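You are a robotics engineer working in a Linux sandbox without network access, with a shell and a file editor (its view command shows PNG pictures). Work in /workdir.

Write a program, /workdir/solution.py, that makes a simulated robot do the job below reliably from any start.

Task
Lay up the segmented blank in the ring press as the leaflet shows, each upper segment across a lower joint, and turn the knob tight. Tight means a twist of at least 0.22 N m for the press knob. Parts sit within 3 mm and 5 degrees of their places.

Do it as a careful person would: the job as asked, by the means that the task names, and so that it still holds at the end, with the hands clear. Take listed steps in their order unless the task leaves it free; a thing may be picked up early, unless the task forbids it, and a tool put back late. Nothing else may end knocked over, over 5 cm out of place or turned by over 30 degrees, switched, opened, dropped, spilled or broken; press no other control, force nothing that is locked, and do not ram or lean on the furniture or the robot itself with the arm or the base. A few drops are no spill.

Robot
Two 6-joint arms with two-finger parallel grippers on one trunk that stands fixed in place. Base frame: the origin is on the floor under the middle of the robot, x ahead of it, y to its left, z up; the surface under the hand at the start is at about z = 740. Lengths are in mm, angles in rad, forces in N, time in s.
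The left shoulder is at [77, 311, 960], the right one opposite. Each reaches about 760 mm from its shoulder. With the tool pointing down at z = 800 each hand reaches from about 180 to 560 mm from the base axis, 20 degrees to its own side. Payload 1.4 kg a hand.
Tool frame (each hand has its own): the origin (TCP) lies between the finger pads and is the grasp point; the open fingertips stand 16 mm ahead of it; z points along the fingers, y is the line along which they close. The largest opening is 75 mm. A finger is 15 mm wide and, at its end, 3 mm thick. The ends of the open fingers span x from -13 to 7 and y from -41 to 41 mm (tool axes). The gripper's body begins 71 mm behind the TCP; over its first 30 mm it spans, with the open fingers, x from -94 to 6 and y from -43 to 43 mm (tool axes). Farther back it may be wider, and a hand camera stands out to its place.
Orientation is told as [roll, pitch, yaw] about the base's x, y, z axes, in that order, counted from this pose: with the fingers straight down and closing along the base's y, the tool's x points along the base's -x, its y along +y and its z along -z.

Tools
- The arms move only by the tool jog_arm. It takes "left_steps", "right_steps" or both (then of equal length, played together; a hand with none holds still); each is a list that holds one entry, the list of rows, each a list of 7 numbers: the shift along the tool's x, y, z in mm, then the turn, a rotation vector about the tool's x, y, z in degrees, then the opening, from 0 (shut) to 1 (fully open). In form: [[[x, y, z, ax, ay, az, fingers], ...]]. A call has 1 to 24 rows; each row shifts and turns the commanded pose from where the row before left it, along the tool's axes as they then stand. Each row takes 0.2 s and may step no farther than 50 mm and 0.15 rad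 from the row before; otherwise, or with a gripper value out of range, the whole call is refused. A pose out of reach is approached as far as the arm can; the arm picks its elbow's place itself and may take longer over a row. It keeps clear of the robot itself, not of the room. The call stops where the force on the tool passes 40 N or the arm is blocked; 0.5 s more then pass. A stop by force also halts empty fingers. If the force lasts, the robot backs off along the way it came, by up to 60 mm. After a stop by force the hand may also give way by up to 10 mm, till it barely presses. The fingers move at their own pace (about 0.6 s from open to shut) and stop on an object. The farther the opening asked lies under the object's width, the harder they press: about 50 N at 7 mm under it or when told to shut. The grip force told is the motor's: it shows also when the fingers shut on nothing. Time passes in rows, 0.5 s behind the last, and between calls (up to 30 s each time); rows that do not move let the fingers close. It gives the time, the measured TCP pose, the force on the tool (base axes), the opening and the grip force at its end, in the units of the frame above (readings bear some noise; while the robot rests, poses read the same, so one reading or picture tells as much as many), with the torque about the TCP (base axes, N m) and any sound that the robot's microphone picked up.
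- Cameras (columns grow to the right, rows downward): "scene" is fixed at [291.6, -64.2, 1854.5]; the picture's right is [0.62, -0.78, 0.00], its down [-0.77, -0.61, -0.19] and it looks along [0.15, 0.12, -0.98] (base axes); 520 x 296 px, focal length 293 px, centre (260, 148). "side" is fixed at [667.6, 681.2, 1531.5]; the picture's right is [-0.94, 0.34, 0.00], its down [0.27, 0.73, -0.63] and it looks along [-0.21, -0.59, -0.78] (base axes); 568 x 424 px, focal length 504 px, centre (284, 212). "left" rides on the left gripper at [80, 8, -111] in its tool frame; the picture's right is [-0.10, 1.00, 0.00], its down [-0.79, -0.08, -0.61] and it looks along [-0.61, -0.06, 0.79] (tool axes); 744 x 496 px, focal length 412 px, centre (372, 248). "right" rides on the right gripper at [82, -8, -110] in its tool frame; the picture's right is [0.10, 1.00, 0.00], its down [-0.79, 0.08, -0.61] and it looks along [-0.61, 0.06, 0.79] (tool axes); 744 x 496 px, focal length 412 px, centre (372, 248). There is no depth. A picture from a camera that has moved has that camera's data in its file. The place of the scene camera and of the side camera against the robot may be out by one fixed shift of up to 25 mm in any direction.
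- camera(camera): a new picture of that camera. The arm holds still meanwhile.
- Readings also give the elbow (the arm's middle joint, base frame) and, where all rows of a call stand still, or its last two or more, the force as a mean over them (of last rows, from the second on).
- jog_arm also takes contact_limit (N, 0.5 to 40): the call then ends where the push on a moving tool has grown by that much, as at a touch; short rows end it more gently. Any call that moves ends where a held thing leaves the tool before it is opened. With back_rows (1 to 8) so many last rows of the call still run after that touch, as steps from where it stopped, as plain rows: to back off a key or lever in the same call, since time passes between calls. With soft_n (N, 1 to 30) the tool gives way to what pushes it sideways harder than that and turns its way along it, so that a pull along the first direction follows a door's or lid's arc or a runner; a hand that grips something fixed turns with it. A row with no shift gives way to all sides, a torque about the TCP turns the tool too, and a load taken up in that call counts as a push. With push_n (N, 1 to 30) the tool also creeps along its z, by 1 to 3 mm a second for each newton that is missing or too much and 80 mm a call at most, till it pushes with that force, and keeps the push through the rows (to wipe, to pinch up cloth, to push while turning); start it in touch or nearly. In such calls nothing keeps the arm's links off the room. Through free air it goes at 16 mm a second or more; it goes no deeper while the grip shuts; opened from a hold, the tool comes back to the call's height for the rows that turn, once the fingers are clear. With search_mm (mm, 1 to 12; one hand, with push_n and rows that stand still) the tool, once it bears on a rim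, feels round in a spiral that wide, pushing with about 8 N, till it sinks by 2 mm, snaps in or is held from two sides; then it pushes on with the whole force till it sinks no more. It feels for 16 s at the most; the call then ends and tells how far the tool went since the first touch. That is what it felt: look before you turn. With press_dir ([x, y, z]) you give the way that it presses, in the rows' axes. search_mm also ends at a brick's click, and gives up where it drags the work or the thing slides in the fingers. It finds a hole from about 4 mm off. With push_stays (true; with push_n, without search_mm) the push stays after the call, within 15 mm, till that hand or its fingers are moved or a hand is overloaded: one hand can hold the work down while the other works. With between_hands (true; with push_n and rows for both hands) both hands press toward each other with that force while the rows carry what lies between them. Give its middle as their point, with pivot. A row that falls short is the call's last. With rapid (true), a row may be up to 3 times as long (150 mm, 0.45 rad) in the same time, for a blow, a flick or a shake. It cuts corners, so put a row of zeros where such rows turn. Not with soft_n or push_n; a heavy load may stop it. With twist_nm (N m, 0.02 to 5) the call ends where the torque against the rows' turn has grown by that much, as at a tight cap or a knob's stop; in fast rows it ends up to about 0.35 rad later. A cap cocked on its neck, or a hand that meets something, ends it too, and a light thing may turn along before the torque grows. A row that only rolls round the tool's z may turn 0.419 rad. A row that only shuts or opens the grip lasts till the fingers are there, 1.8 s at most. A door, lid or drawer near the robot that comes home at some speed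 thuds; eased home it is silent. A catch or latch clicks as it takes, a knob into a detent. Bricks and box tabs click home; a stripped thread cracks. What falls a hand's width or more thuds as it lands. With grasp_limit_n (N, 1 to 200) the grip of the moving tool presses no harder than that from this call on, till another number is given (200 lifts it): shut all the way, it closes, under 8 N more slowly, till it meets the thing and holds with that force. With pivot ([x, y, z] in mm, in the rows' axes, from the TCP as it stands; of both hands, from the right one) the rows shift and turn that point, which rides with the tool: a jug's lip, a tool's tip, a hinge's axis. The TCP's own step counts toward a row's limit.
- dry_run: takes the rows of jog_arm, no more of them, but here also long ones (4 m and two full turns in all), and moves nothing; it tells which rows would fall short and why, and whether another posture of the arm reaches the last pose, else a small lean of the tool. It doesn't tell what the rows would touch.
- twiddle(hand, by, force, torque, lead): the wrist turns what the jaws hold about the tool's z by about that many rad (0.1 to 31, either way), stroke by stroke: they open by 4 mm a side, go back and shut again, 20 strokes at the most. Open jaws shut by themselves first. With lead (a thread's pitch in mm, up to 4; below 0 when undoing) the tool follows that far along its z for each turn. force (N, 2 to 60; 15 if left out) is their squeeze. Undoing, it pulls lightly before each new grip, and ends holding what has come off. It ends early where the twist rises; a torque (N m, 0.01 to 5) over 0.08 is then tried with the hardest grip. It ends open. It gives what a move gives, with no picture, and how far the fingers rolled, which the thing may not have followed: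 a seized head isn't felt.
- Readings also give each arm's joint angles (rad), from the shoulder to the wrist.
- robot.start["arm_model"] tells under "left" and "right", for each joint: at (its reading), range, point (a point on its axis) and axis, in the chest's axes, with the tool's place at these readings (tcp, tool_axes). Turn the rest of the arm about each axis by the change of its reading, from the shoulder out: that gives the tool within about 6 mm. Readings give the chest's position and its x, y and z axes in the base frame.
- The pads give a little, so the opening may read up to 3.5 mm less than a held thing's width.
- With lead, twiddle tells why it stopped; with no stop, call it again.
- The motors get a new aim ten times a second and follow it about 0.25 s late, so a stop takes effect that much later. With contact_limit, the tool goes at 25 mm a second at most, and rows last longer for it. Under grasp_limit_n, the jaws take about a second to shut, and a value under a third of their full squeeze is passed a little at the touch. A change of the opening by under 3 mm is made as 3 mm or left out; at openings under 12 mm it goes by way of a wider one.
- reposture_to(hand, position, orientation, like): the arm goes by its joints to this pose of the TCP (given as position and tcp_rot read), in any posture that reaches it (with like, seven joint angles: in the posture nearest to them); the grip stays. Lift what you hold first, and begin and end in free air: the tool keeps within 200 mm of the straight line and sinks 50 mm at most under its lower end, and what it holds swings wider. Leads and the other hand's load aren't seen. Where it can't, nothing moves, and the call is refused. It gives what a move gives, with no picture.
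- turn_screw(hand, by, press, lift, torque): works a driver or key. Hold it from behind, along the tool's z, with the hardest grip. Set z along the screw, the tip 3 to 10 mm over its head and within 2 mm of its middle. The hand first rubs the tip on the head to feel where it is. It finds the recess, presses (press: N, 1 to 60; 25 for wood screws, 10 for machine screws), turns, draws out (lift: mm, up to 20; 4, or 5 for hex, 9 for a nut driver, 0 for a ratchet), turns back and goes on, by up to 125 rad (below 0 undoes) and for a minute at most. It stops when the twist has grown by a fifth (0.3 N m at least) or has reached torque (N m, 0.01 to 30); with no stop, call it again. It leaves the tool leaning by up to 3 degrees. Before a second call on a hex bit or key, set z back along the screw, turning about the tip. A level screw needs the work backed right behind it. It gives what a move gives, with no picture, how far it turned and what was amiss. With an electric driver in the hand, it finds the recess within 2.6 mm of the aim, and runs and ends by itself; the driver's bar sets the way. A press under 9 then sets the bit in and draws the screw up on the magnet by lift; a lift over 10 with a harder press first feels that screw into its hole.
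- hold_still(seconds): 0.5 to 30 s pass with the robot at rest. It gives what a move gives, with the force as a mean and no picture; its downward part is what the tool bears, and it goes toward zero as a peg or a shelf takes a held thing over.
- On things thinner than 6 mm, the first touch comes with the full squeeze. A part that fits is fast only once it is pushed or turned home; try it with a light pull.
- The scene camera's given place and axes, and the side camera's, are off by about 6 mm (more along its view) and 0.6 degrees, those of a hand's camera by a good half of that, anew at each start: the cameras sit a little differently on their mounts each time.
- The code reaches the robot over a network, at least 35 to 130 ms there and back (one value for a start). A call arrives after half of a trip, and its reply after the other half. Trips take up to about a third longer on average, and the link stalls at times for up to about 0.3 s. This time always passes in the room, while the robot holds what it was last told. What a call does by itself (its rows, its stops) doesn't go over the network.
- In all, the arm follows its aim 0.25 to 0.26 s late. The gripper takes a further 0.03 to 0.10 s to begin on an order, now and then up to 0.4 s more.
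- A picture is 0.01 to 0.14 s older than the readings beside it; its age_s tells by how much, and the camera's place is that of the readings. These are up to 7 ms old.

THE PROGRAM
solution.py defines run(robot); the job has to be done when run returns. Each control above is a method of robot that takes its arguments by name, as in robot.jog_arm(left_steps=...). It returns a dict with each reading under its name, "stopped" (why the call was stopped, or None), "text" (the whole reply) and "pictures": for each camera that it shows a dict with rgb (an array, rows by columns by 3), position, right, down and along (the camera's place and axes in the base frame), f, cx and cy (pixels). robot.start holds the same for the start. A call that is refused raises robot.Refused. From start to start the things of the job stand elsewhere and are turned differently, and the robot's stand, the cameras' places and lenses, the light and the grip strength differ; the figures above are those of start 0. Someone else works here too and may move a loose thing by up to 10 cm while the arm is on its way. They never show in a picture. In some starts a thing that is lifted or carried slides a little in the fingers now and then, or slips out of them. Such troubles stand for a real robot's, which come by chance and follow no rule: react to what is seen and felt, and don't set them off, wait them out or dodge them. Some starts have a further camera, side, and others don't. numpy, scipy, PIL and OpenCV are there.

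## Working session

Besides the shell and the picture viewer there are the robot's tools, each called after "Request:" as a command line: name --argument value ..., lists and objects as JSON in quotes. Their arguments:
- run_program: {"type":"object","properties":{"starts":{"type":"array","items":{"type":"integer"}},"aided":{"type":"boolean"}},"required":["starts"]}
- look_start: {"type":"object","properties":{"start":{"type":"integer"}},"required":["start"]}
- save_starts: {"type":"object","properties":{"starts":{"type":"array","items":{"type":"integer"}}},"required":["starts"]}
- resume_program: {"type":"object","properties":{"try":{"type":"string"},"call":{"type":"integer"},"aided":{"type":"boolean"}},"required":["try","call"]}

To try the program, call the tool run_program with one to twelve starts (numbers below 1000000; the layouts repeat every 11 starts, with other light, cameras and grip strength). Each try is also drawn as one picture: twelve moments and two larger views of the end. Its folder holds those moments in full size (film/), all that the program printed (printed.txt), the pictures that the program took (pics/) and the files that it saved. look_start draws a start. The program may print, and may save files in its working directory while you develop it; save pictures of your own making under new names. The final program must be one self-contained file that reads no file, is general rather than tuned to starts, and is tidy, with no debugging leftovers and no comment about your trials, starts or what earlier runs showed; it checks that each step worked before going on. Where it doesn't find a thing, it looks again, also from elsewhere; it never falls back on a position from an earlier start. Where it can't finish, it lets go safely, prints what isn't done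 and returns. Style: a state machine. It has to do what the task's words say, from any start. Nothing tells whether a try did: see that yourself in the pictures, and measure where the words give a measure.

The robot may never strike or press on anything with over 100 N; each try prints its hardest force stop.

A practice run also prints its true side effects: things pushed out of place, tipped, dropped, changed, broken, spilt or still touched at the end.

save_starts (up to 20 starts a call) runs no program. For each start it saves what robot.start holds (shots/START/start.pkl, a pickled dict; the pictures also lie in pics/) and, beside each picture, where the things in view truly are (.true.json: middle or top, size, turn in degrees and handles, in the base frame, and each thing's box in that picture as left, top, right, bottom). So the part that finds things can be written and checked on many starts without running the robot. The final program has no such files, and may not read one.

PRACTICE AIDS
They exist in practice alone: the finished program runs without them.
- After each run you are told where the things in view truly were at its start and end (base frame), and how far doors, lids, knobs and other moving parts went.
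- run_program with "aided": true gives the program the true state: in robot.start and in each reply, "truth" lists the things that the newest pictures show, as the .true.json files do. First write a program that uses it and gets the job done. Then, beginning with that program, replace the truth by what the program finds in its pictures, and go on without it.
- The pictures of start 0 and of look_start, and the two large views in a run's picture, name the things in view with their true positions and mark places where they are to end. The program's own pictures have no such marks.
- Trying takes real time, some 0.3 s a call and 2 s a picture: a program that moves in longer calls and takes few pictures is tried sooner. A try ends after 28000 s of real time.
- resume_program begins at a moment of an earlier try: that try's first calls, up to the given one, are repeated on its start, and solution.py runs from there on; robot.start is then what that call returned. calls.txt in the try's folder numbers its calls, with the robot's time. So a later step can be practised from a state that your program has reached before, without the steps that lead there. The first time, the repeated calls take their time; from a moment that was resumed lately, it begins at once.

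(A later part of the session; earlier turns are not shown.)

Request:
run_program --starts '[200,201,202,203,204,205,206,207,208,209,210,211]'

```text
start 200: the program ran to its end; ended at 1375 s after 890 calls; force stops 0; side effects: none; picture: runs/049_start200/film.png
truly, at the start (base frame, mm): ring press middle [573.0, 146.0, 796.0], turned -90.0 degrees; walnut segment middle [366.0, 194.0, 751.0], turned 132.0 degrees; walnut segment middle [439.0, 91.0, 760.0], turned -58.0 degrees; walnut segment middle [418.0, 531.0, 760.0], turned -115.0 degrees; walnut segment middle [321.0, 398.0, 751.0], turned 90.0 degrees; walnut segment middle [495.0, 20.0, 760.0], turned -157.0 degrees; walnut segment middle [308.0, 68.0, 751.0], turned 148.0 degrees; walnut segment middle [461.0, -153.0, 760.0], turned 56.0 degrees; walnut segment middle [445.0, -301.0, 751.0], turned 171.0 degrees; maple segment middle [703.0, 241.0, 760.0], turned 140.0 degrees; maple segment middle [615.0, 291.0, 760.0], turned -116.0 degrees; maple segment middle [589.0, 551.0, 759.0], turned 93.0 degrees; maple segment middle [533.0, 323.0, 760.0], turned 82.0 degrees; padauk segment middle [707.0, 53.0, 760.0], turned -1.0 degrees; padauk segment middle [593.0, -27.0, 760.0], turned 141.0 degrees; padauk segment middle [528.0, -94.0, 760.0], turned -90.0 degrees
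truly, at the end (base frame, mm): ring press middle [488.0, 103.0, 796.0], turned -92.0 degrees; walnut segment middle [450.0, 67.0, 772.0], turned 133.0 degrees; walnut segment middle [527.0, 138.0, 772.0], turned -47.0 degrees; walnut segment middle [436.0, 104.0, 772.0], turned 88.0 degrees; walnut segment middle [540.0, 101.0, 772.0], turned -92.0 degrees; walnut segment middle [491.0, 154.0, 772.0], turned -2.0 degrees; walnut segment middle [524.0, 65.0, 772.0], turned -137.0 degrees; walnut segment middle [453.0, 141.0, 772.0], turned 43.0 degrees; maple segment middle [508.0, 54.0, 794.0], turned -159.0 degrees; maple segment middle [439.0, 84.0, 794.0], turned 110.0 degrees; maple segment middle [537.0, 122.0, 793.0], turned -69.0 degrees; maple segment middle [470.0, 151.0, 794.0], turned 21.0 degrees; padauk segment middle [510.0, 151.0, 794.0], turned -24.0 degrees; padauk segment middle [440.0, 125.0, 794.0], turned 66.0 degrees; padauk segment middle [468.0, 55.0, 794.0], turned 156.0 degrees; padauk segment middle [537.0, 82.0, 794.0], turned -114.0 degrees

start 201: the program ran to its end; ended at 1465 s after 884 calls; force stops 0; side effects: none; picture: runs/049_start201/film.png
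truly, at the start (base frame, mm): ring press middle [570.0, 150.0, 796.0], turned -90.0 degrees; walnut segment middle [395.0, 295.0, 755.0], turned 126.0 degrees; walnut segment middle [433.0, 218.0, 760.0], turned -33.0 degrees; walnut segment middle [307.0, 490.0, 751.0], turned 171.0 degrees; walnut segment middle [366.0, 379.0, 751.0], turned 154.0 degrees; walnut segment middle [433.0, 56.0, 760.0], turned -41.0 degrees; walnut segment middle [358.0, 38.0, 751.0], turned -94.0 degrees; walnut segment middle [463.0, -176.0, 760.0], turned -80.0 degrees; walnut segment middle [444.0, -257.0, 758.0], turned -65.0 degrees; maple segment middle [664.0, 275.0, 760.0], turned 159.0 degrees; maple segment middle [566.0, 319.0, 760.0], turned 162.0 degrees; maple segment middle [614.0, 520.0, 760.0], turned 108.0 degrees; maple segment middle [614.0, 398.0, 760.0], turned -74.0 degrees; padauk segment middle [711.0, 153.0, 760.0], turned 89.0 degrees; padauk segment middle [707.0, 50.0, 760.0], turned -175.0 degrees; padauk segment middle [535.0, -168.0, 760.0], turned 68.0 degrees
truly, at the end (base frame, mm): ring press middle [496.0, 106.0, 796.0], turned -86.0 degrees; walnut segment middle [535.0, 71.0, 772.0], turned -132.0 degrees; walnut segment middle [548.0, 109.0, 772.0], turned -86.0 degrees; walnut segment middle [444.0, 103.0, 772.0], turned 93.0 degrees; walnut segment middle [461.0, 67.0, 772.0], turned 138.0 degrees; walnut segment middle [499.0, 54.0, 772.0], turned -177.0 degrees; walnut segment middle [531.0, 145.0, 772.0], turned -42.0 degrees; walnut segment middle [494.0, 157.0, 772.0], turned 4.0 degrees; walnut segment middle [458.0, 141.0, 772.0], turned 49.0 degrees; maple segment middle [521.0, 58.0, 794.0], turned -153.0 degrees; maple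 segment middle [450.0, 83.0, 794.0], turned 115.0 degrees; maple segment middle [544.0, 129.0, 794.0], turned -63.0 degrees; maple segment middle [474.0, 153.0, 794.0], turned 26.0 degrees; padauk segment middle [546.0, 90.0, 793.0], turned -109.0 degrees; padauk segment middle [480.0, 55.0, 794.0], turned 160.0 degrees; padauk segment middle [448.0, 123.0, 794.0], turned 71.0 degrees

start 202: the program ran to its end; ended at 1543 s after 955 calls; force stops 0; side effects: none; picture: runs/049_start202/film.png
truly, at the start (base frame, mm): ring press middle [567.0, 110.0, 796.0], turned -90.0 degrees; walnut segment middle [453.0, 208.0, 760.0], turned -90.0 degrees; walnut segment middle [418.0, 133.0, 760.0], turned -96.0 degrees; walnut segment middle [455.0, 474.0, 760.0], turned -168.0 degrees; walnut segment middle [403.0, 371.0, 756.0], turned 92.0 degrees; walnut segment middle [418.0, 30.0, 760.0], turned 177.0 degrees; walnut segment middle [289.0, 78.0, 751.0], turned 56.0 degrees; walnut segment middle [487.0, -138.0, 760.0], turned -85.0 degrees; walnut segment middle [496.0, -285.0, 760.0], turned -171.0 degrees; maple segment middle [699.0, 129.0, 760.0], turned 73.0 degrees; maple segment middle [579.0, 284.0, 760.0], turned -141.0 degrees; maple segment middle [555.0, 367.0, 760.0], turned 148.0 degrees; maple segment middle [565.0, 436.0, 760.0], turned 124.0 degrees; padauk segment middle [661.0, -46.0, 760.0], turned -90.0 degrees; padauk segment middle [703.0, -9.0, 760.0], turned -91.0 degrees; padauk segment middle [532.0, -31.0, 760.0], turned -156.0 degrees
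truly, at the end (base frame, mm): ring press middle [507.0, 82.0, 796.0], turned -91.0 degrees; walnut segment middle [559.0, 80.0, 772.0], turned -91.0 degrees; walnut segment middle [509.0, 133.0, 772.0], turned -1.0 degrees; walnut segment middle [456.0, 83.0, 772.0], turned 89.0 degrees; walnut segment middle [543.0, 44.0, 772.0], turned -136.0 degrees; walnut segment middle [472.0, 119.0, 772.0], turned 44.0 degrees; walnut segment middle [470.0, 45.0, 772.0], turned 134.0 degrees; walnut segment middle [545.0, 117.0, 772.0], turned -46.0 degrees; walnut segment middle [506.0, 29.0, 772.0], turned 179.0 degrees; maple segment middle [555.0, 101.0, 794.0], turned -69.0 degrees; maple segment middle [458.0, 60.0, 794.0], turned 112.0 degrees; maple segment middle [526.0, 32.0, 794.0], turned -159.0 degrees; maple segment middle [488.0, 130.0, 794.0], turned 21.0 degrees; padauk segment middle [528.0, 130.0, 794.0], turned -24.0 degrees; padauk segment middle [554.0, 61.0, 794.0], turned -114.0 degrees; padauk segment middle [459.0, 100.0, 794.0], turned 67.0 degrees

start 203: the program ran to its end; ended at 1743 s after 1119 calls; force stops 0; side effects: none; picture: runs/049_start203/film.png
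truly, at the start (base frame, mm): ring press middle [570.0, -50.0, 796.0], turned -90.0 degrees; walnut segment middle [510.0, 86.0, 760.0], turned -76.0 degrees; walnut segment middle [300.0, -7.0, 751.0], turned 5.0 degrees; walnut segment middle [482.0, 358.0, 758.0], turned -122.0 degrees; walnut segment middle [312.0, 232.0, 751.0], turned -9.0 degrees; walnut segment middle [360.0, -97.0, 751.0], turned -65.0 degrees; walnut segment middle [284.0, -115.0, 751.0], turned -78.0 degrees; walnut segment middle [445.0, -434.0, 760.0], turned 11.0 degrees; walnut segment middle [302.0, -426.0, 751.0], turned 102.0 degrees; maple segment middle [660.0, -195.0, 760.0], turned -157.0 degrees; maple segment middle [627.0, 168.0, 760.0], turned 9.0 degrees; maple segment middle [536.0, 207.0, 760.0], turned -122.0 degrees; maple segment middle [544.0, 285.0, 760.0], turned -151.0 degrees; padauk segment middle [693.0, 24.0, 760.0], turned -100.0 degrees; padauk segment middle [707.0, -121.0, 760.0], turned -180.0 degrees; padauk segment middle [531.0, -301.0, 760.0], turned 21.0 degrees
truly, at the end (base frame, mm): ring press middle [511.0, -43.0, 796.0], turned -90.0 degrees; walnut segment middle [548.0, -6.0, 772.0], turned -45.0 degrees; walnut segment middle [511.0, -95.0, 772.0], turned 180.0 degrees; walnut segment middle [459.0, -42.0, 772.0], turned 90.0 degrees; walnut segment middle [548.0, -80.0, 772.0], turned -135.0 degrees; walnut segment middle [563.0, -43.0, 772.0], turned -90.0 degrees; walnut segment middle [512.0, 9.0, 772.0], turned 0.0 degrees; walnut segment middle [475.0, -5.0, 772.0], turned 45.0 degrees; walnut segment middle [474.0, -79.0, 772.0], turned 135.0 degrees; maple segment middle [532.0, -91.0, 794.0], turned -158.0 degrees; maple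 segment middle [493.0, 5.0, 794.0], turned 23.0 degrees; maple segment middle [463.0, -64.0, 794.0], turned 112.0 degrees; maple segment middle [561.0, -24.0, 793.0], turned -69.0 degrees; padauk segment middle [534.0, 4.0, 794.0], turned -24.0 degrees; padauk segment middle [492.0, -91.0, 794.0], turned 157.0 degrees; padauk segment middle [463.0, -23.0, 794.0], turned 67.0 degrees

start 204: the program ran to its end; ended at 1512 s after 902 calls; force stops 0; side effects: none; picture: runs/049_start204/film.png
truly, at the start (base frame, mm): ring press middle [570.0, 50.0, 796.0], turned -90.0 degrees; walnut segment middle [432.0, -53.0, 760.0], turned 119.0 degrees; walnut segment middle [455.0, 205.0, 760.0], turned -90.0 degrees; walnut segment middle [369.0, 340.0, 751.0], turned 147.0 degrees; walnut segment middle [403.0, 448.0, 757.0], turned 128.0 degrees; walnut segment middle [428.0, 130.0, 760.0], turned -31.0 degrees; walnut segment middle [357.0, 35.0, 751.0], turned -109.0 degrees; walnut segment middle [434.0, -214.0, 760.0], turned 118.0 degrees; walnut segment middle [493.0, -369.0, 755.0], turned 21.0 degrees; maple segment middle [714.0, 235.0, 760.0], turned -118.0 degrees; maple segment middle [620.0, 257.0, 760.0], turned 149.0 degrees; maple segment middle [544.0, 280.0, 760.0], turned -27.0 degrees; maple segment middle [579.0, 347.0, 760.0], turned -97.0 degrees; padauk segment middle [671.0, -130.0, 760.0], turned 88.0 degrees; padauk segment middle [706.0, 47.0, 760.0], turned 164.0 degrees; padauk segment middle [527.0, -153.0, 760.0], turned -101.0 degrees
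truly, at the end (base frame, mm): ring press middle [499.0, 58.0, 796.0], turned -91.0 degrees; walnut segment middle [499.0, 6.0, 772.0], turned 179.0 degrees; walnut segment middle [537.0, 93.0, 772.0], turned -46.0 degrees; walnut segment middle [464.0, 96.0, 772.0], turned 44.0 degrees; walnut segment middle [448.0, 59.0, 772.0], turned 89.0 degrees; walnut segment middle [501.0, 110.0, 772.0], turned -1.0 degrees; walnut segment middle [551.0, 56.0, 772.0], turned -91.0 degrees; walnut segment middle [536.0, 20.0, 772.0], turned -136.0 degrees; walnut segment middle [461.0, 22.0, 772.0], turned 134.0 degrees; maple segment middle [548.0, 75.0, 794.0], turned -69.0 degrees; maple segment middle [451.0, 37.0, 794.0], turned 111.0 degrees; maple segment middle [482.0, 106.0, 794.0], turned 21.0 degrees; maple segment middle [519.0, 9.0, 793.0], turned -159.0 degrees; padauk segment middle [522.0, 105.0, 794.0], turned -23.0 degrees; padauk segment middle [548.0, 35.0, 794.0], turned -114.0 degrees; padauk segment middle [479.0, 8.0, 794.0], turned 156.0 degrees

start 205: the program ran to its end; ended at 1483 s after 871 calls; force stops 0; side effects: none; picture: runs/049_start205/film.png
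truly, at the start (base frame, mm): ring press middle [570.0, -50.0, 796.0], turned -90.0 degrees; walnut segment middle [305.0, -24.0, 751.0], turned -35.0 degrees; walnut segment middle [402.0, -44.0, 757.0], turned 29.0 degrees; walnut segment middle [480.0, 348.0, 760.0], turned -2.0 degrees; walnut segment middle [325.0, 202.0, 751.0], turned -1.0 degrees; walnut segment middle [480.0, -198.0, 760.0], turned -79.0 degrees; walnut segment middle [415.0, -191.0, 760.0], turned -146.0 degrees; walnut segment middle [360.0, -296.0, 751.0], turned 40.0 degrees; walnut segment middle [405.0, -446.0, 758.0], turned 162.0 degrees; maple segment middle [664.0, 148.0, 760.0], turned 126.0 degrees; maple segment middle [702.0, 46.0, 760.0], turned -49.0 degrees; maple segment middle [562.0, 356.0, 759.0], turned -76.0 degrees; maple segment middle [700.0, 218.0, 760.0], turned -174.0 degrees; padauk segment middle [711.0, -155.0, 760.0], turned -133.0 degrees; padauk segment middle [604.0, -251.0, 760.0], turned 150.0 degrees; padauk segment middle [536.0, -188.0, 760.0], turned -72.0 degrees
truly, at the end (base frame, mm): ring press middle [496.0, -47.0, 796.0], turned -92.0 degrees; walnut segment middle [458.0, -82.0, 772.0], turned 134.0 degrees; walnut segment middle [444.0, -45.0, 772.0], turned 88.0 degrees; walnut segment middle [534.0, -11.0, 772.0], turned -46.0 degrees; walnut segment middle [495.0, -99.0, 772.0], turned 178.0 degrees; walnut segment middle [460.0, -9.0, 772.0], turned 43.0 degrees; walnut segment middle [548.0, -49.0, 772.0], turned -91.0 degrees; walnut segment middle [497.0, 5.0, 772.0], turned -2.0 degrees; walnut segment middle [532.0, -85.0, 772.0], turned -137.0 degrees; maple segment middle [514.0, -96.0, 794.0], turned -158.0 degrees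; maple segment middle [544.0, -28.0, 794.0], turned -69.0 degrees; maple segment middle [476.0, 1.0, 793.0], turned 21.0 degrees; maple segment middle [447.0, -67.0, 794.0], turned 110.0 degrees; padauk segment middle [516.0, 1.0, 794.0], turned -24.0 degrees; padauk segment middle [543.0, -69.0, 794.0], turned -114.0 degrees; padauk segment middle [446.0, -27.0, 794.0], turned 66.0 degrees

start 206: the program ran to its end; ended at 2560 s after 1357 calls; force stops 0; side effects: none; picture: runs/049_start206/film.png
truly, at the start (base frame, mm): ring press middle [570.0, -50.0, 796.0], turned -90.0 degrees; walnut segment middle [434.0, -9.0, 760.0], turned -101.0 degrees; walnut segment middle [339.0, 91.0, 751.0], turned 126.0 degrees; walnut segment middle [348.0, 303.0, 751.0], turned 25.0 degrees; walnut segment middle [459.0, 374.0, 754.0], turned -4.0 degrees; walnut segment middle [525.0, -205.0, 760.0], turned -90.0 degrees; walnut segment middle [393.0, -122.0, 751.0], turned 110.0 degrees; walnut segment middle [294.0, -342.0, 751.0], turned 107.0 degrees; walnut segment middle [464.0, -441.0, 760.0], turned 102.0 degrees; maple segment middle [698.0, 91.0, 760.0], turned -76.0 degrees; maple segment middle [578.0, 111.0, 760.0], turned 39.0 degrees; maple segment middle [557.0, 204.0, 760.0], turned -18.0 degrees; maple segment middle [621.0, 323.0, 760.0], turned 140.0 degrees; padauk segment middle [740.0, -106.0, 754.0], turned -91.0 degrees; padauk segment middle [689.0, -217.0, 760.0], turned 80.0 degrees; padauk segment middle [525.0, -290.0, 760.0], turned -90.0 degrees
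truly, at the end (base frame, mm): ring press middle [489.0, -75.0, 796.0], turned -96.0 degrees; walnut segment middle [448.0, -108.0, 772.0], turned 128.0 degrees; walnut segment middle [495.0, -23.0, 772.0], turned -7.0 degrees; walnut segment middle [529.0, -43.0, 772.0], turned -52.0 degrees; walnut segment middle [457.0, -34.0, 772.0], turned -142.0 degrees; walnut segment middle [540.0, -81.0, 772.0], turned -97.0 degrees; walnut segment middle [521.0, -116.0, 772.0], turned -142.0 degrees; maple segment middle [501.0, -125.0, 793.0], turned -164.0 degrees; maple segment middle [538.0, -62.0, 794.0], turned -75.0 degrees; maple segment middle [474.0, -25.0, 794.0], turned 16.0 degrees; maple segment middle [438.0, -90.0, 794.0], turned 105.0 degrees; padauk segment middle [533.0, -101.0, 794.0], turned 60.0 degrees; padauk segment middle [514.0, -31.0, 794.0], turned -29.0 degrees; padauk segment middle [442.0, -50.0, 794.0], turned 60.0 degrees; press plate middle [488.0, -75.0, 820.0], turned 69.0 degrees; press knob middle [489.0, -75.0, 847.0], turned -80.0 degrees

start 207: the program ran to its end; ended at 1513 s after 897 calls; force stops 0; side effects: none; picture: runs/049_start207/film.png
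truly, at the start (base frame, mm): ring press middle [570.0, 0.0, 796.0], turned -90.0 degrees; walnut segment middle [424.0, 23.0, 760.0], turned 30.0 degrees; walnut segment middle [424.0, 101.0, 760.0], turned 113.0 degrees; walnut segment middle [391.0, 375.0, 755.0], turned -131.0 degrees; walnut segment middle [416.0, 270.0, 760.0], turned -69.0 degrees; walnut segment middle [358.0, -58.0, 751.0], turned 113.0 degrees; walnut segment middle [500.0, -140.0, 760.0], turned 123.0 degrees; walnut segment middle [298.0, -251.0, 751.0], turned 106.0 degrees; walnut segment middle [437.0, -253.0, 760.0], turned 170.0 degrees; maple segment middle [667.0, 165.0, 760.0], turned 177.0 degrees; maple segment middle [714.0, 70.0, 760.0], turned 79.0 degrees; maple segment middle [604.0, 395.0, 760.0], turned -32.0 degrees; maple segment middle [530.0, 370.0, 760.0], turned -129.0 degrees; padauk segment middle [693.0, -179.0, 760.0], turned 40.0 degrees; padauk segment middle [608.0, -126.0, 760.0], turned 18.0 degrees; padauk segment middle [525.0, -240.0, 760.0], turned -90.0 degrees
truly, at the end (base frame, mm): ring press middle [487.0, 51.0, 796.0], turned -98.0 degrees; walnut segment middle [529.0, 82.0, 772.0], turned -53.0 degrees; walnut segment middle [436.0, 58.0, 772.0], turned 82.0 degrees; walnut segment middle [456.0, 92.0, 772.0], turned 37.0 degrees; walnut segment middle [539.0, 44.0, 772.0], turned -98.0 degrees; walnut segment middle [495.0, 102.0, 772.0], turned -8.0 degrees; walnut segment middle [519.0, 10.0, 772.0], turned -143.0 degrees; walnut segment middle [480.0, -1.0, 772.0], turned 172.0 degrees; maple segment middle [501.0, 3.0, 794.0], turned -165.0 degrees; maple segment middle [537.0, 65.0, 793.0], turned -75.0 degrees; maple segment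 middle [475.0, 102.0, 794.0], turned 14.0 degrees; maple segment middle [436.0, 39.0, 794.0], turned 105.0 degrees; padauk segment middle [533.0, 26.0, 794.0], turned -120.0 degrees; padauk segment middle [514.0, 97.0, 794.0], turned -31.0 degrees; padauk segment middle [460.0, 7.0, 794.0], turned 151.0 degrees; padauk segment middle [442.0, 79.0, 794.0], turned 60.0 degrees

start 208: the program ran to its end; ended at 1450 s after 910 calls; force stops 0; side effects: none; picture: runs/049_start208/film.png
truly, at the start (base frame, mm): ring press middle [570.0, 50.0, 796.0], turned -90.0 degrees; walnut segment middle [444.0, 99.0, 760.0], turned 66.0 degrees; walnut segment middle [446.0, -56.0, 760.0], turned -83.0 degrees; walnut segment middle [374.0, 334.0, 751.0], turned 97.0 degrees; walnut segment middle [437.0, 284.0, 760.0], turned 37.0 degrees; walnut segment middle [418.0, 26.0, 760.0], turned 172.0 degrees; walnut segment middle [343.0, -4.0, 751.0], turned -26.0 degrees; walnut segment middle [307.0, -265.0, 751.0], turned 67.0 degrees; walnut segment middle [460.0, -388.0, 751.0], turned 144.0 degrees; maple segment middle [695.0, 89.0, 760.0], turned -84.0 degrees; maple segment middle [667.0, 222.0, 760.0], turned -72.0 degrees; maple segment middle [609.0, 438.0, 760.0], turned 95.0 degrees; maple segment middle [532.0, 184.0, 760.0], turned 7.0 degrees; padauk segment middle [705.0, 14.0, 760.0], turned 140.0 degrees; padauk segment middle [595.0, -105.0, 760.0], turned -90.0 degrees; padauk segment middle [525.0, -190.0, 760.0], turned -90.0 degrees
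truly, at the end (base frame, mm): ring press middle [495.0, 69.0, 796.0], turned -92.0 degrees; walnut segment middle [493.0, 17.0, 772.0], turned 178.0 degrees; walnut segment middle [497.0, 121.0, 772.0], turned -2.0 degrees; walnut segment middle [443.0, 71.0, 772.0], turned 88.0 degrees; walnut segment middle [546.0, 67.0, 772.0], turned -92.0 degrees; walnut segment middle [456.0, 33.0, 772.0], turned 133.0 degrees; walnut segment middle [533.0, 104.0, 772.0], turned -46.0 degrees; walnut segment middle [460.0, 107.0, 772.0], turned 43.0 degrees; walnut segment middle [530.0, 31.0, 772.0], turned -137.0 degrees; maple segment middle [445.0, 50.0, 794.0], turned 111.0 degrees; maple segment middle [544.0, 87.0, 794.0], turned -68.0 degrees; maple segment middle [511.0, 18.0, 793.0], turned -159.0 degrees; maple segment middle [476.0, 117.0, 794.0], turned 21.0 degrees; padauk segment middle [517.0, 116.0, 794.0], turned -23.0 degrees; padauk segment middle [447.0, 91.0, 794.0], turned 66.0 degrees; padauk segment middle [542.0, 46.0, 794.0], turned -114.0 degrees

start 209: the program ran to its end; ended at 1818 s after 992 calls; force stops 0; side effects: none; picture: runs/049_start209/film.png
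truly, at the start (base frame, mm): ring press middle [570.0, 0.0, 796.0], turned -90.0 degrees; walnut segment middle [418.0, -29.0, 760.0], turned -120.0 degrees; walnut segment middle [384.0, 94.0, 754.0], turned 68.0 degrees; walnut segment middle [387.0, 320.0, 755.0], turned -19.0 degrees; walnut segment middle [430.0, 248.0, 760.0], turned 124.0 degrees; walnut segment middle [525.0, -155.0, 760.0], turned -90.0 degrees; walnut segment middle [403.0, -148.0, 756.0], turned -67.0 degrees; walnut segment middle [361.0, -276.0, 751.0], turned -70.0 degrees; walnut segment middle [298.0, -349.0, 751.0], turned 155.0 degrees; maple segment middle [716.0, 44.0, 760.0], turned -98.0 degrees; maple segment middle [695.0, 149.0, 760.0], turned -34.0 degrees; maple segment middle [525.0, 395.0, 760.0], turned -92.0 degrees; maple segment middle [631.0, 367.0, 760.0], turned 140.0 degrees; padauk segment middle [569.0, 141.0, 760.0], turned -138.0 degrees; padauk segment middle [706.0, -80.0, 760.0], turned 172.0 degrees; padauk segment middle [525.0, -240.0, 760.0], turned -90.0 degrees
truly, at the end (base frame, mm): ring press middle [449.0, -10.0, 796.0], turned 77.0 degrees; walnut segment middle [461.0, 41.0, 772.0], turned -12.0 degrees; walnut segment middle [494.0, 18.0, 772.0], turned 122.0 degrees; walnut segment middle [405.0, -37.0, 772.0], turned 122.0 degrees; walnut segment middle [477.0, -54.0, 772.0], turned -148.0 degrees; walnut segment middle [422.0, 35.0, 772.0], turned 33.0 degrees; walnut segment middle [399.0, 2.0, 772.0], turned 77.0 degrees; walnut segment middle [438.0, -60.0, 772.0], turned 167.0 degrees; walnut segment middle [500.0, -22.0, 772.0], turned -103.0 degrees; maple segment middle [459.0, -61.0, 794.0], turned -170.0 degrees; maple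 segment middle [398.0, -16.0, 794.0], turned 99.0 degrees; maple segment middle [502.0, -1.0, 793.0], turned -80.0 degrees; maple segment middle [442.0, 43.0, 794.0], turned 9.0 degrees; padauk segment middle [420.0, -52.0, 794.0], turned 145.0 degrees; padauk segment middle [407.0, 23.0, 794.0], turned 54.0 degrees; padauk segment middle [481.0, 33.0, 794.0], turned -36.0 degrees

start 210: the program ran to its end; ended at 1610 s after 892 calls; force stops 0; side effects: none; picture: runs/049_start210/film.png
truly, at the start (base frame, mm): ring press middle [570.0, -40.0, 796.0], turned -89.0 degrees; walnut segment middle [455.0, 92.0, 760.0], turned -78.0 degrees; walnut segment middle [346.0, -60.0, 751.0], turned 62.0 degrees; walnut segment middle [345.0, 334.0, 751.0], turned 164.0 degrees; walnut segment middle [446.0, 357.0, 760.0], turned -75.0 degrees; walnut segment middle [363.0, -195.0, 751.0], turned 63.0 degrees; walnut segment middle [427.0, 14.0, 760.0], turned -18.0 degrees; walnut segment middle [466.0, -446.0, 759.0], turned -134.0 degrees; walnut segment middle [441.0, -307.0, 760.0], turned 132.0 degrees; maple segment middle [700.0, 68.0, 760.0], turned 175.0 degrees; maple segment middle [586.0, 164.0, 760.0], turned -131.0 degrees; maple segment middle [541.0, 320.0, 760.0], turned 79.0 degrees; maple segment middle [703.0, 237.0, 760.0], turned -80.0 degrees; padauk segment middle [702.0, -13.0, 760.0], turned -71.0 degrees; padauk segment middle [574.0, -185.0, 760.0], turned -1.0 degrees; padauk segment middle [530.0, -280.0, 760.0], turned -89.0 degrees
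truly, at the end (base frame, mm): ring press middle [521.0, -65.0, 796.0], turned -88.0 degrees; walnut segment middle [559.0, -100.0, 772.0], turned -133.0 degrees; walnut segment middle [484.0, -29.0, 772.0], turned 47.0 degrees; walnut segment middle [469.0, -67.0, 772.0], turned 92.0 degrees; walnut segment middle [520.0, -13.0, 772.0], turned 2.0 degrees; walnut segment middle [557.0, -26.0, 772.0], turned -43.0 degrees; walnut segment middle [485.0, -103.0, 772.0], turned 137.0 degrees; walnut segment middle [573.0, -62.0, 772.0], turned -88.0 degrees; maple segment middle [568.0, -42.0, 794.0], turned -66.0 degrees; maple segment middle [472.0, -86.0, 794.0], turned 114.0 degrees; maple segment middle [500.0, -17.0, 793.0], turned 25.0 degrees; maple segment middle [542.0, -110.0, 794.0], turned -154.0 degrees; padauk segment middle [570.0, -82.0, 794.0], turned -111.0 degrees; padauk segment middle [471.0, -46.0, 794.0], turned 69.0 degrees; padauk segment middle [501.0, -113.0, 794.0], turned 159.0 degrees; padauk segment middle [539.0, -15.0, 794.0], turned -21.0 degrees

start 211: the program ran to its end; ended at 601 s after 374 calls; force stops 0; side effects: pressed on cnc hose with the arm or base; picture: runs/049_start211/film.png
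truly, at the start (base frame, mm): ring press middle [573.0, 146.0, 796.0], turned -90.0 degrees; walnut segment middle [366.0, 194.0, 751.0], turned 132.0 degrees; walnut segment middle [439.0, 91.0, 760.0], turned -58.0 degrees; walnut segment middle [418.0, 531.0, 760.0], turned -115.0 degrees; walnut segment middle [321.0, 398.0, 751.0], turned 90.0 degrees; walnut segment middle [495.0, 20.0, 760.0], turned -157.0 degrees; walnut segment middle [308.0, 68.0, 751.0], turned 148.0 degrees; walnut segment middle [461.0, -153.0, 760.0], turned 56.0 degrees; walnut segment middle [445.0, -301.0, 751.0], turned 171.0 degrees; maple segment middle [703.0, 241.0, 760.0], turned 140.0 degrees; maple segment middle [615.0, 291.0, 760.0], turned -116.0 degrees; maple segment middle [589.0, 551.0, 759.0], turned 93.0 degrees; maple segment middle [533.0, 323.0, 760.0], turned 82.0 degrees; padauk segment middle [707.0, 53.0, 760.0], turned -1.0 degrees; padauk segment middle [593.0, -27.0, 760.0], turned 141.0 degrees; padauk segment middle [528.0, -94.0, 760.0], turned -90.0 degrees
truly, at the end (base frame, mm): ring press middle [490.0, 100.0, 796.0], turned -90.0 degrees; walnut segment middle [366.0, 194.0, 751.0], turned 132.0 degrees; walnut segment middle [340.0, -5.0, 751.0], turned -76.0 degrees; walnut segment middle [418.0, 531.0, 760.0], turned -115.0 degrees; walnut segment middle [321.0, 398.0, 751.0], turned 90.0 degrees; walnut segment middle [339.0, -94.0, 751.0], turned -61.0 degrees; walnut segment middle [308.0, 68.0, 751.0], turned 148.0 degrees; walnut segment middle [461.0, -153.0, 760.0], turned 56.0 degrees; walnut segment middle [445.0, -301.0, 751.0], turned 171.0 degrees; maple segment middle [703.0, 241.0, 760.0], turned 140.0 degrees; maple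 segment middle [615.0, 291.0, 760.0], turned -116.0 degrees; maple segment middle [589.0, 552.0, 758.0], turned 94.0 degrees; maple segment middle [533.0, 323.0, 760.0], turned 82.0 degrees; padauk segment middle [694.0, 111.0, 760.0], turned -3.0 degrees; padauk segment middle [593.0, -27.0, 760.0], turned 141.0 degrees; padauk segment middle [528.0, -94.0, 760.0], turned -90.0 degrees
Not done: the work took too many steps. Not laid: walnut segment, walnut segment, walnut segment, walnut segment, walnut segment, walnut segment, walnut segment, walnut segment, maple segment, maple segment, maple segment, maple segment, padauk segment, padauk segment, padauk segment, padauk segment, plate, knob. The knob is not known to be tight.
```

```bash
cd /workdir/runs/049_start211; ls; cat printed.txt | tail -5; tail -40 calls.txt | cut -c1-220; ls pics | tail -20; cat /workdir/tmp/tol.py
```

```text
calls.txt
film
film.png
pics
printed.txt
solution.py
Not done: the work took too many steps. Not laid: walnut segment, walnut segment, walnut segment, walnut segment, walnut segment, walnut segment, walnut segment, walnut segment, maple segment, maple segment, maple segment, maple segment, padauk segment, padauk segment, padauk segment, padauk segment, plate, knob. The knob is not known to be tight.
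335 547.0 s jog_arm
336 548.3 s jog_arm
337 549.5 s jog_arm
338 551.0 s jog_arm
339 552.3 s jog_arm
340 553.6 s jog_arm
341 555.0 s jog_arm
342 556.4 s jog_arm
343 557.8 s jog_arm
344 559.0 s jog_arm
345 560.5 s jog_arm
346 561.8 s jog_arm
347 563.1 s jog_arm
348 564.5 s jog_arm
349 565.8 s jog_arm
350 567.1 s jog_arm
351 568.6 s jog_arm
352 570.1 s jog_arm
353 571.5 s jog_arm
354 572.8 s jog_arm
355 574.0 s jog_arm
356 575.4 s jog_arm
357 576.8 s jog_arm
358 578.2 s jog_arm
359 579.5 s jog_arm
360 580.9 s jog_arm
361 582.2 s jog_arm
362 583.5 s jog_arm
363 584.8 s jog_arm
364 586.0 s jog_arm
365 587.4 s jog_arm
366 588.7 s jog_arm
367 590.0 s jog_arm
368 591.3 s jog_arm
369 592.5 s jog_arm
370 593.8 s jog_arm
371 595.0 s jog_arm
372 596.4 s jog_arm
373 597.9 s jog_arm
374 600.6 s jog_arm
116_right.json
116_right.png
123_right.json
123_right.png
128_right.json
128_right.png
132_right.json
132_right.png
138_left.json
138_left.png
144_left.json
144_left.png
146_left.json
146_left.png
148_left.json
148_left.png
153_left.json
153_left.png
160_left.json
160_left.png
import numpy as np,sys
def check(name,press,parts):
    """press (x,y,turn); parts: (kind,x,y,turn)"""
    out=[];px,py,pt=press;yaw=pt+90
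    for k,x,y,t in parts:
        a=np.degrees(np.arctan2(y-py,x-px))-yaw;base={'w':0,'m':22.5,'p':67.5}[k];step=45 if k=='w' else 90
        s=base+np.round((a-base)/step)*step;u=np.radians(s+yaw);r=np.array([np.cos(u),np.sin(u)]);d=np.array([x-px,y-py])-52*r
        dt=(t-(s+yaw-90)+90)%180-90
        out.append((np.linalg.norm(d),k,s%360,d@r,d@[r[1],-r[0]],dt))
    w=[o for o in out if o[1]=='w'];u=sorted([o for o in out if o[1]!='w'],reverse=True)
    print(name,'lower max %.1f/%.1f'%(max([0]+[o[0] for o in w]),max([0]+[abs(o[5]) for o in w])),'| upper yaw max %.1f mean %.1f out %.1f along %.1f |'%(max(abs(o[5]) for o in u),np.mean([o[5] for o in u]),np.mean([o[3] for o in u]),np.mean([o[4] for o in u])),*['%s%d %.1f(o%.1f a%.1f)'%(o[1],o[2],o[0],o[3],o[4]) for o in u[:3]])
def parse(txt):
    for line in txt.strip().split('\n'):
        n,*r=line.split(';');P=[float(x) for x in r[0].split()];check(n,P,[(p.split()[0],*map(float,p.split()[1:])) for p in r[1:]])
if __name__=='__main__': parse(open(sys.argv[1]).read())
```

View /workdir/runs/049_start211/film.png

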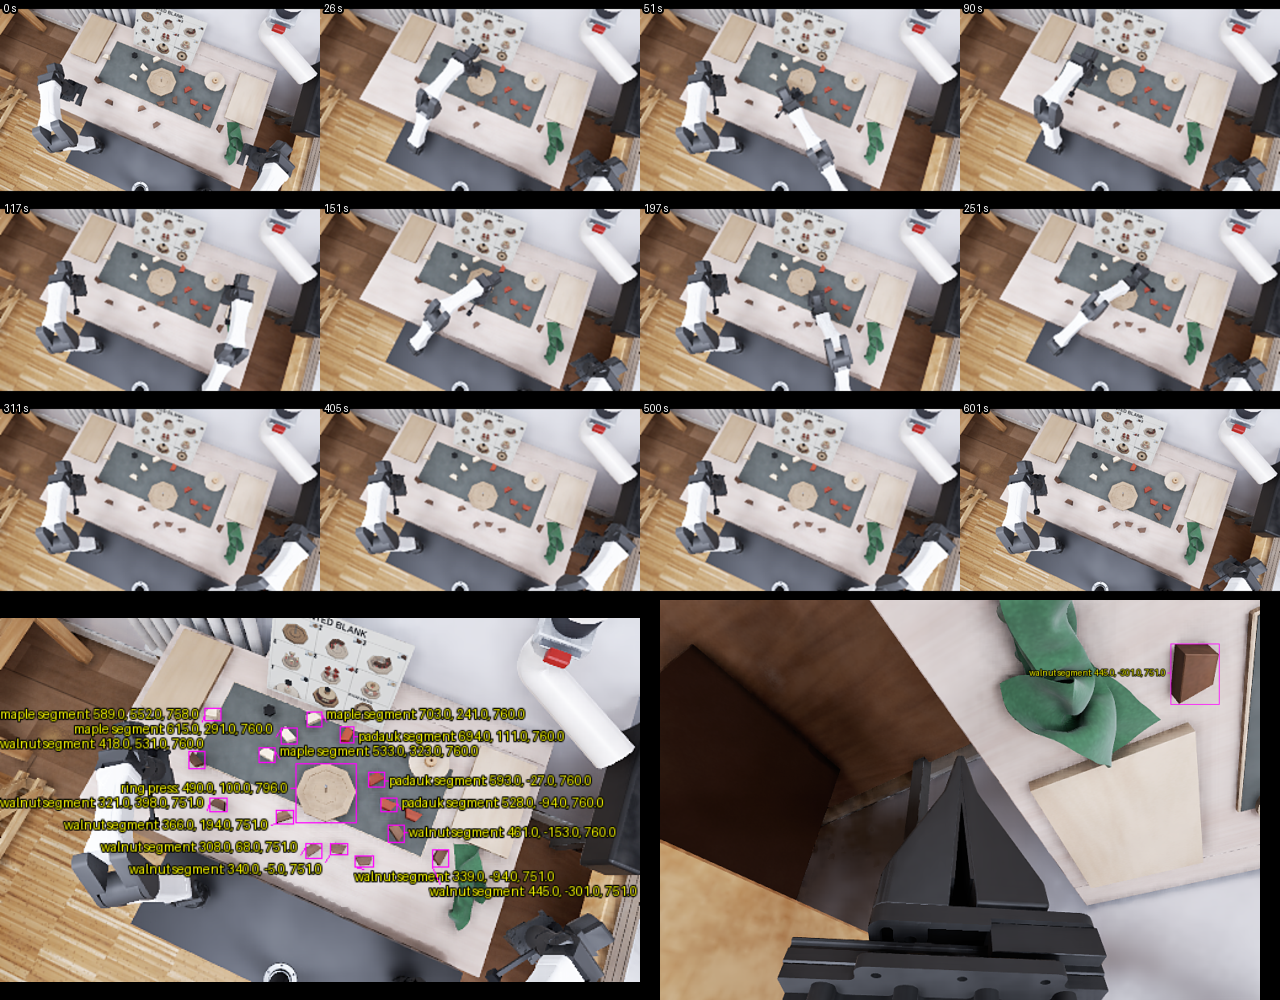

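```bash
cd /workdir/tmp; cat > t49.txt <<'E'
200;488 103 -92;w 450 67 133;w 527 138 -47;w 436 104 88;w 540 101 -92;w 491 154 -2;w 524 65 -137;w 453 141 43;m 508 54 -159;m 439 84 110;m 537 122 -69;m 470 151 21;p 510 151 -24;p 440 125 66;p 468 55 156;p 537 82 -114
201;496 106 -86;w 535 71 -132;w 548 109 -86;w 444 103 93;w 461 67 138;w 499 54 -177;w 531 145 -42;w 494 157 4;w 458 141 49;m 521 58 -153;m 450 83 115;m 544 129 -63;m 474 153 26;p 546 90 -109;p 480 55 160;p 448 123 71
202;507 82 -91;w 559 80 -91;w 509 133 -1;w 456 83 89;w 543 44 -136;w 472 119 44;w 470 45 134;w 545 117 -46;w 506 29 179;m 555 101 -69;m 458 60 112;m 526 32 -159;m 488 130 21;p 528 130 -24;p 554 61 -114;p 459 100 67
203;511 -43 -90;w 548 -6 -45;w 511 -95 180;w 459 -42 90;w 548 -80 -135;w 563 -43 -90;w 512 9 0;w 475 -5 45;w 474 -79 135;m 532 -91 -158;m 493 5 23;m 463 -64 112;m 561 -24 -69;p 534 4 -24;p 492 -91 157;p 463 -23 67
204;499 58 -91;w 499 6 179;w 537 93 -46;w 464 96 44;w 448 59 89;w 501 110 -1;w 551 56 -91;w 536 20 -136;w 461 22 134;m 548 75 -69;m 451 37 111;m 482 106 21;m 519 9 -159;p 522 105 -23;p 548 35 -114;p 479 8 156
205;496 -47 -92;w 458 -82 134;w 444 -45 88;w 534 -11 -46;w 495 -99 178;w 460 -9 43;w 548 -49 -91;w 497 5 -2;w 532 -85 -137;m 514 -96 -158;m 544 -28 -69;m 476 1 21;m 447 -67 110;p 516 1 -24;p 543 -69 -114;p 446 -27 66
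206;489 -75 -96;w 448 -108 128;w 495 -23 -7;w 529 -43 -52;w 457 -34 -142;w 540 -81 -97;w 521 -116 -142;m 501 -125 -164;m 538 -62 -75;m 474 -25 16;m 438 -90 105;p 533 -101 60;p 514 -31 -29;p 442 -50 60
207;487 51 -98;w 529 82 -53;w 436 58 82;w 456 92 37;w 539 44 -98;w 495 102 -8;w 519 10 -143;w 480 -1 172;m 501 3 -165;m 537 65 -75;m 475 102 14;m 436 39 105;p 533 26 -120;p 514 97 -31;p 460 7 151;p 442 79 60
208;495 69 -92;w 493 17 178;w 497 121 -2;w 443 71 88;w 546 67 -92;w 456 33 133;w 533 104 -46;w 460 107 43;w 530 31 -137;m 445 50 111;m 544 87 -68;m 511 18 -159;m 476 117 21;p 517 116 -23;p 447 91 66;p 542 46 -114
209;449 -10 77;w 461 41 -12;w 494 18 122;w 405 -37 122;w 477 -54 -148;w 422 35 33;w 399 2 77;w 438 -60 167;w 500 -22 -103;m 459 -61 -170;m 398 -16 99;m 502 -1 -80;m 442 43 9;p 420 -52 145;p 407 23 54;p 481 33 -36
210;521 -65 -88;w 559 -100 -133;w 484 -29 47;w 469 -67 92;w 520 -13 2;w 557 -26 -43;w 485 -103 137;w 573 -62 -88;m 568 -42 -66;m 472 -86 114;m 500 -17 25;m 542 -110 -154;p 570 -82 -111;p 471 -46 69;p 501 -113 159;p 539 -15 -21
E
python3 tol.py t49.txt; cd ../runs/049_start211; sed -n 150,200p calls.txt | cut -c1-200; ls film; cd /workdir; sed -n 1,80p src/skills.py
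```

```text
200 lower max 1.5/0.0 | upper yaw max 0.5 mean 0.4 out 0.5 along -0.7 | m292 1.8(o0.9 a-1.6) p337 1.8(o1.3 a-1.2) p247 1.7(o-0.0 a-1.7)
201 lower max 1.8/1.0 | upper yaw max 1.5 mean -0.5 out 0.5 along 0.0 | m292 2.3(o2.1 a-1.0) p247 1.8(o1.4 a-1.0) m22 1.5(o1.2 a0.8)
202 lower max 1.5/0.0 | upper yaw max 0.5 mean -0.2 out 0.2 along -0.6 | m202 3.0(o1.7 a-2.5) p157 2.8(o-0.8 a-2.6) m292 1.6(o1.5 a0.6)
203 lower max 1.5/0.0 | upper yaw max 1.5 mean -0.6 out 0.2 along 0.5 | p67 3.3(o0.2 a3.3) m22 2.2(o1.5 a1.6) m112 1.9(o-0.8 a1.7)
204 lower max 1.3/0.0 | upper yaw max 0.5 mean -0.4 out 0.6 along 0.5 | p337 2.6(o2.1 a1.6) p247 2.4(o1.8 a-1.6) p67 2.4(o0.3 a2.4)
205 lower max 0.8/1.0 | upper yaw max 1.5 mean 0.5 out 0.3 along -1.1 | p157 3.1(o1.8 a-2.5) m112 1.9(o-0.0 a-1.9) m202 1.8(o0.9 a-1.6)
206 lower max 0.9/1.0 | upper yaw max 1.5 mean -1.1 out -0.2 along 0.9 | m292 2.8(o-0.7 a2.7) p337 2.1(o-0.9 a1.9) m22 2.0(o-1.3 a1.5)
207 lower max 0.9/0.0 | upper yaw max 1.5 mean 0.4 out 0.1 along 0.0 | m292 2.5(o-2.0 a-1.5) p337 1.8(o0.3 a-1.8) p157 1.6(o1.0 a1.3)
208 lower max 1.1/1.0 | upper yaw max 1.5 mean 0.8 out 0.5 along 0.6 | m292 3.2(o1.4 a2.9) m202 1.5(o1.5 a-0.3) p337 1.5(o0.3 a1.4)
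209 lower max 1.1/1.0 | upper yaw max 0.5 mean -0.1 out 0.6 along 0.8 | p337 2.8(o1.4 a2.5) m22 2.6(o-0.7 a2.5) m292 2.3(o1.4 a1.8)
210 lower max 1.2/0.0 | upper yaw max 1.5 mean -0.1 out 0.3 along 0.1 | m292 2.4(o-2.3 a-0.4) p247 1.9(o-0.0 a1.9) m202 1.8(o1.3 a1.2)
150 305.4 s jog_arm
151 306.8 s jog_arm
152 308.1 s jog_arm
153 309.5 s jog_arm
154 310.8 s jog_arm
155 312.2 s jog_arm
156 313.6 s jog_arm
157 314.8 s jog_arm
158 316.2 s jog_arm
159 317.5 s jog_arm
160 318.8 s jog_arm
161 320.1 s jog_arm
162 321.5 s jog_arm
163 322.8 s jog_arm
164 324.0 s jog_arm
165 325.3 s jog_arm
166 326.7 s jog_arm
167 328.0 s jog_arm
168 329.4 s jog_arm
169 330.6 s jog_arm
170 332.0 s jog_arm
171 333.5 s jog_arm
172 334.8 s jog_arm
173 336.1 s jog_arm
174 337.5 s jog_arm
175 338.7 s jog_arm
176 340.0 s jog_arm
177 341.2 s jog_arm
178 342.5 s jog_arm
179 343.7 s jog_arm
180 345.0 s jog_arm
181 346.4 s jog_arm
182 347.7 s jog_arm
183 349.0 s jog_arm
184 350.3 s jog_arm
185 351.6 s jog_arm
186 352.9 s jog_arm
187 354.2 s jog_arm
188 355.4 s jog_arm
189 356.8 s jog_arm
190 358.0 s jog_arm
191 359.3 s jog_arm
192 360.6 s jog_arm
193 362.0 s jog_arm
194 363.4 s jog_arm
195 364.7 s jog_arm
196 366.0 s jog_arm
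197 367.3 s jog_arm
198 368.7 s jog_arm
199 370.0 s jog_arm
200 371.2 s jog_arm
00_0s.png
01_26s.png
02_51s.png
03_90s.png
04_117s.png
05_151s.png
06_197s.png
07_251s.png
08_311s.png
09_405s.png
10_500s.png
11_601s.png


# --------------------------------------------------------------------------- moving and looking

class Mover:
    """Takes the arms around the scene and finds things with their cameras."""
    PRESS_VIEWS = ((330, 0, 15, 0), (300, 35, 35, 20), (240, 0, 60, -30), (300, -35, 35, 30),
                   (360, -15, 45, -35), (250, 15, 45, 0))

    def __init__(self, robot):
        self.scene = Scene(robot)
        self.arms = self.scene.arms
        self.busy = list(self.arms)
        self.random = np.random.default_rng(0)

    def room(self, arm):
        other = self.scene.other(arm)
        return Room(self.scene, arm, [other.held], whole_hand(other.side, other.T, other.width))

    def move(self, arm, q, opening=None):
        """Takes the arm to the joints by a free way."""
        if arm.ease(q) < 0.5:
            raise Trouble(f"the {arm.name} arm does not reach that far")
        if arm not in self.busy:
            self.busy.append(arm)
        load = None if arm.held is None else apply(arm.in_hand, arm.held.shape.dots)
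        arm.follow(self.room(arm).way(q, max(arm.width, opening or 0.0), load), opening=opening, corners=True)

    def travel(self, arm, T, opening=None):
        """Takes the tool to the pose, the other arm having made room."""
        self.park(self.scene.other(arm))
        self.move(arm, arm.kin.inverse(T), opening)
        arm.regain()

    def withdraw(self, arm):
        arm.follow(Room(self.scene, arm).way_out(arm.width), 14)

    def clear(self, arm):
        """Lets go of anything that the hand does not carry, and takes it up out of the work."""
        if arm.held is None and arm.opening == 0 and arm.width > 3:
            arm.grip(arm.width + SPARE)
        if arm in self.busy and arm.T[2, 3] < MAT_Z + ROD_TOP + 30:
            self.withdraw(arm)

    def park(self, arm):
        if arm in self.busy:
            self.move(arm, arm.kin.inverse(tool_pose((290, 470 * arm.side, 950), 35 * arm.side, 10)))
            self.busy.remove(arm)

    def nearest_arm(self, spot):
        free = [arm for arm in self.arms if arm.held is None]
        return min(free, key=lambda arm: norm(spot - arm.kin.base))

    def look_at(self, arm, spot, distance, turn=0.0, steepest=15, spin=0.0, opening=0.0, alone=True):
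        """A view of the spot, or None if the arm cannot get one."""
        if alone:
            self.park(self.scene.other(arm))
        q = self.room(arm).viewpoint(spot, distance, turn, steepest, spin, opening)
        if q is None:
            return None
        self.move(arm, q)
        if arm.opening != opening:
            arm.grip(opening)
        return self.scene.look(arm)

    def calibrate(self):
        """Finds the press, and the errors of both arms from how they see it; tells whether all views agree."""
        scene, sightings = self.scene, []

        def sight(arm, view):
            fit = scene.sight_press(view) if view is not None else Fit(None)
            if fit.quality > 0.7:
                sightings.append((arm, arm.joints, inv(view.T) @ squared_up(fit.T)))
                scene.press = Thing(RING_PRESS, calibrate(self.arms, sightings)[0])
                if scene.first_sighting is None:
                    scene.first_sighting, scene.home = sightings[0], scene.press.T

        first_y = 60 if scene.press is None else scene.press.p[1]
        for distance, y in itertools.product((380, 320), (first_y, 220, -120, -260, 340)):
            spot = np.array([570, y, MAT_Z])
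```

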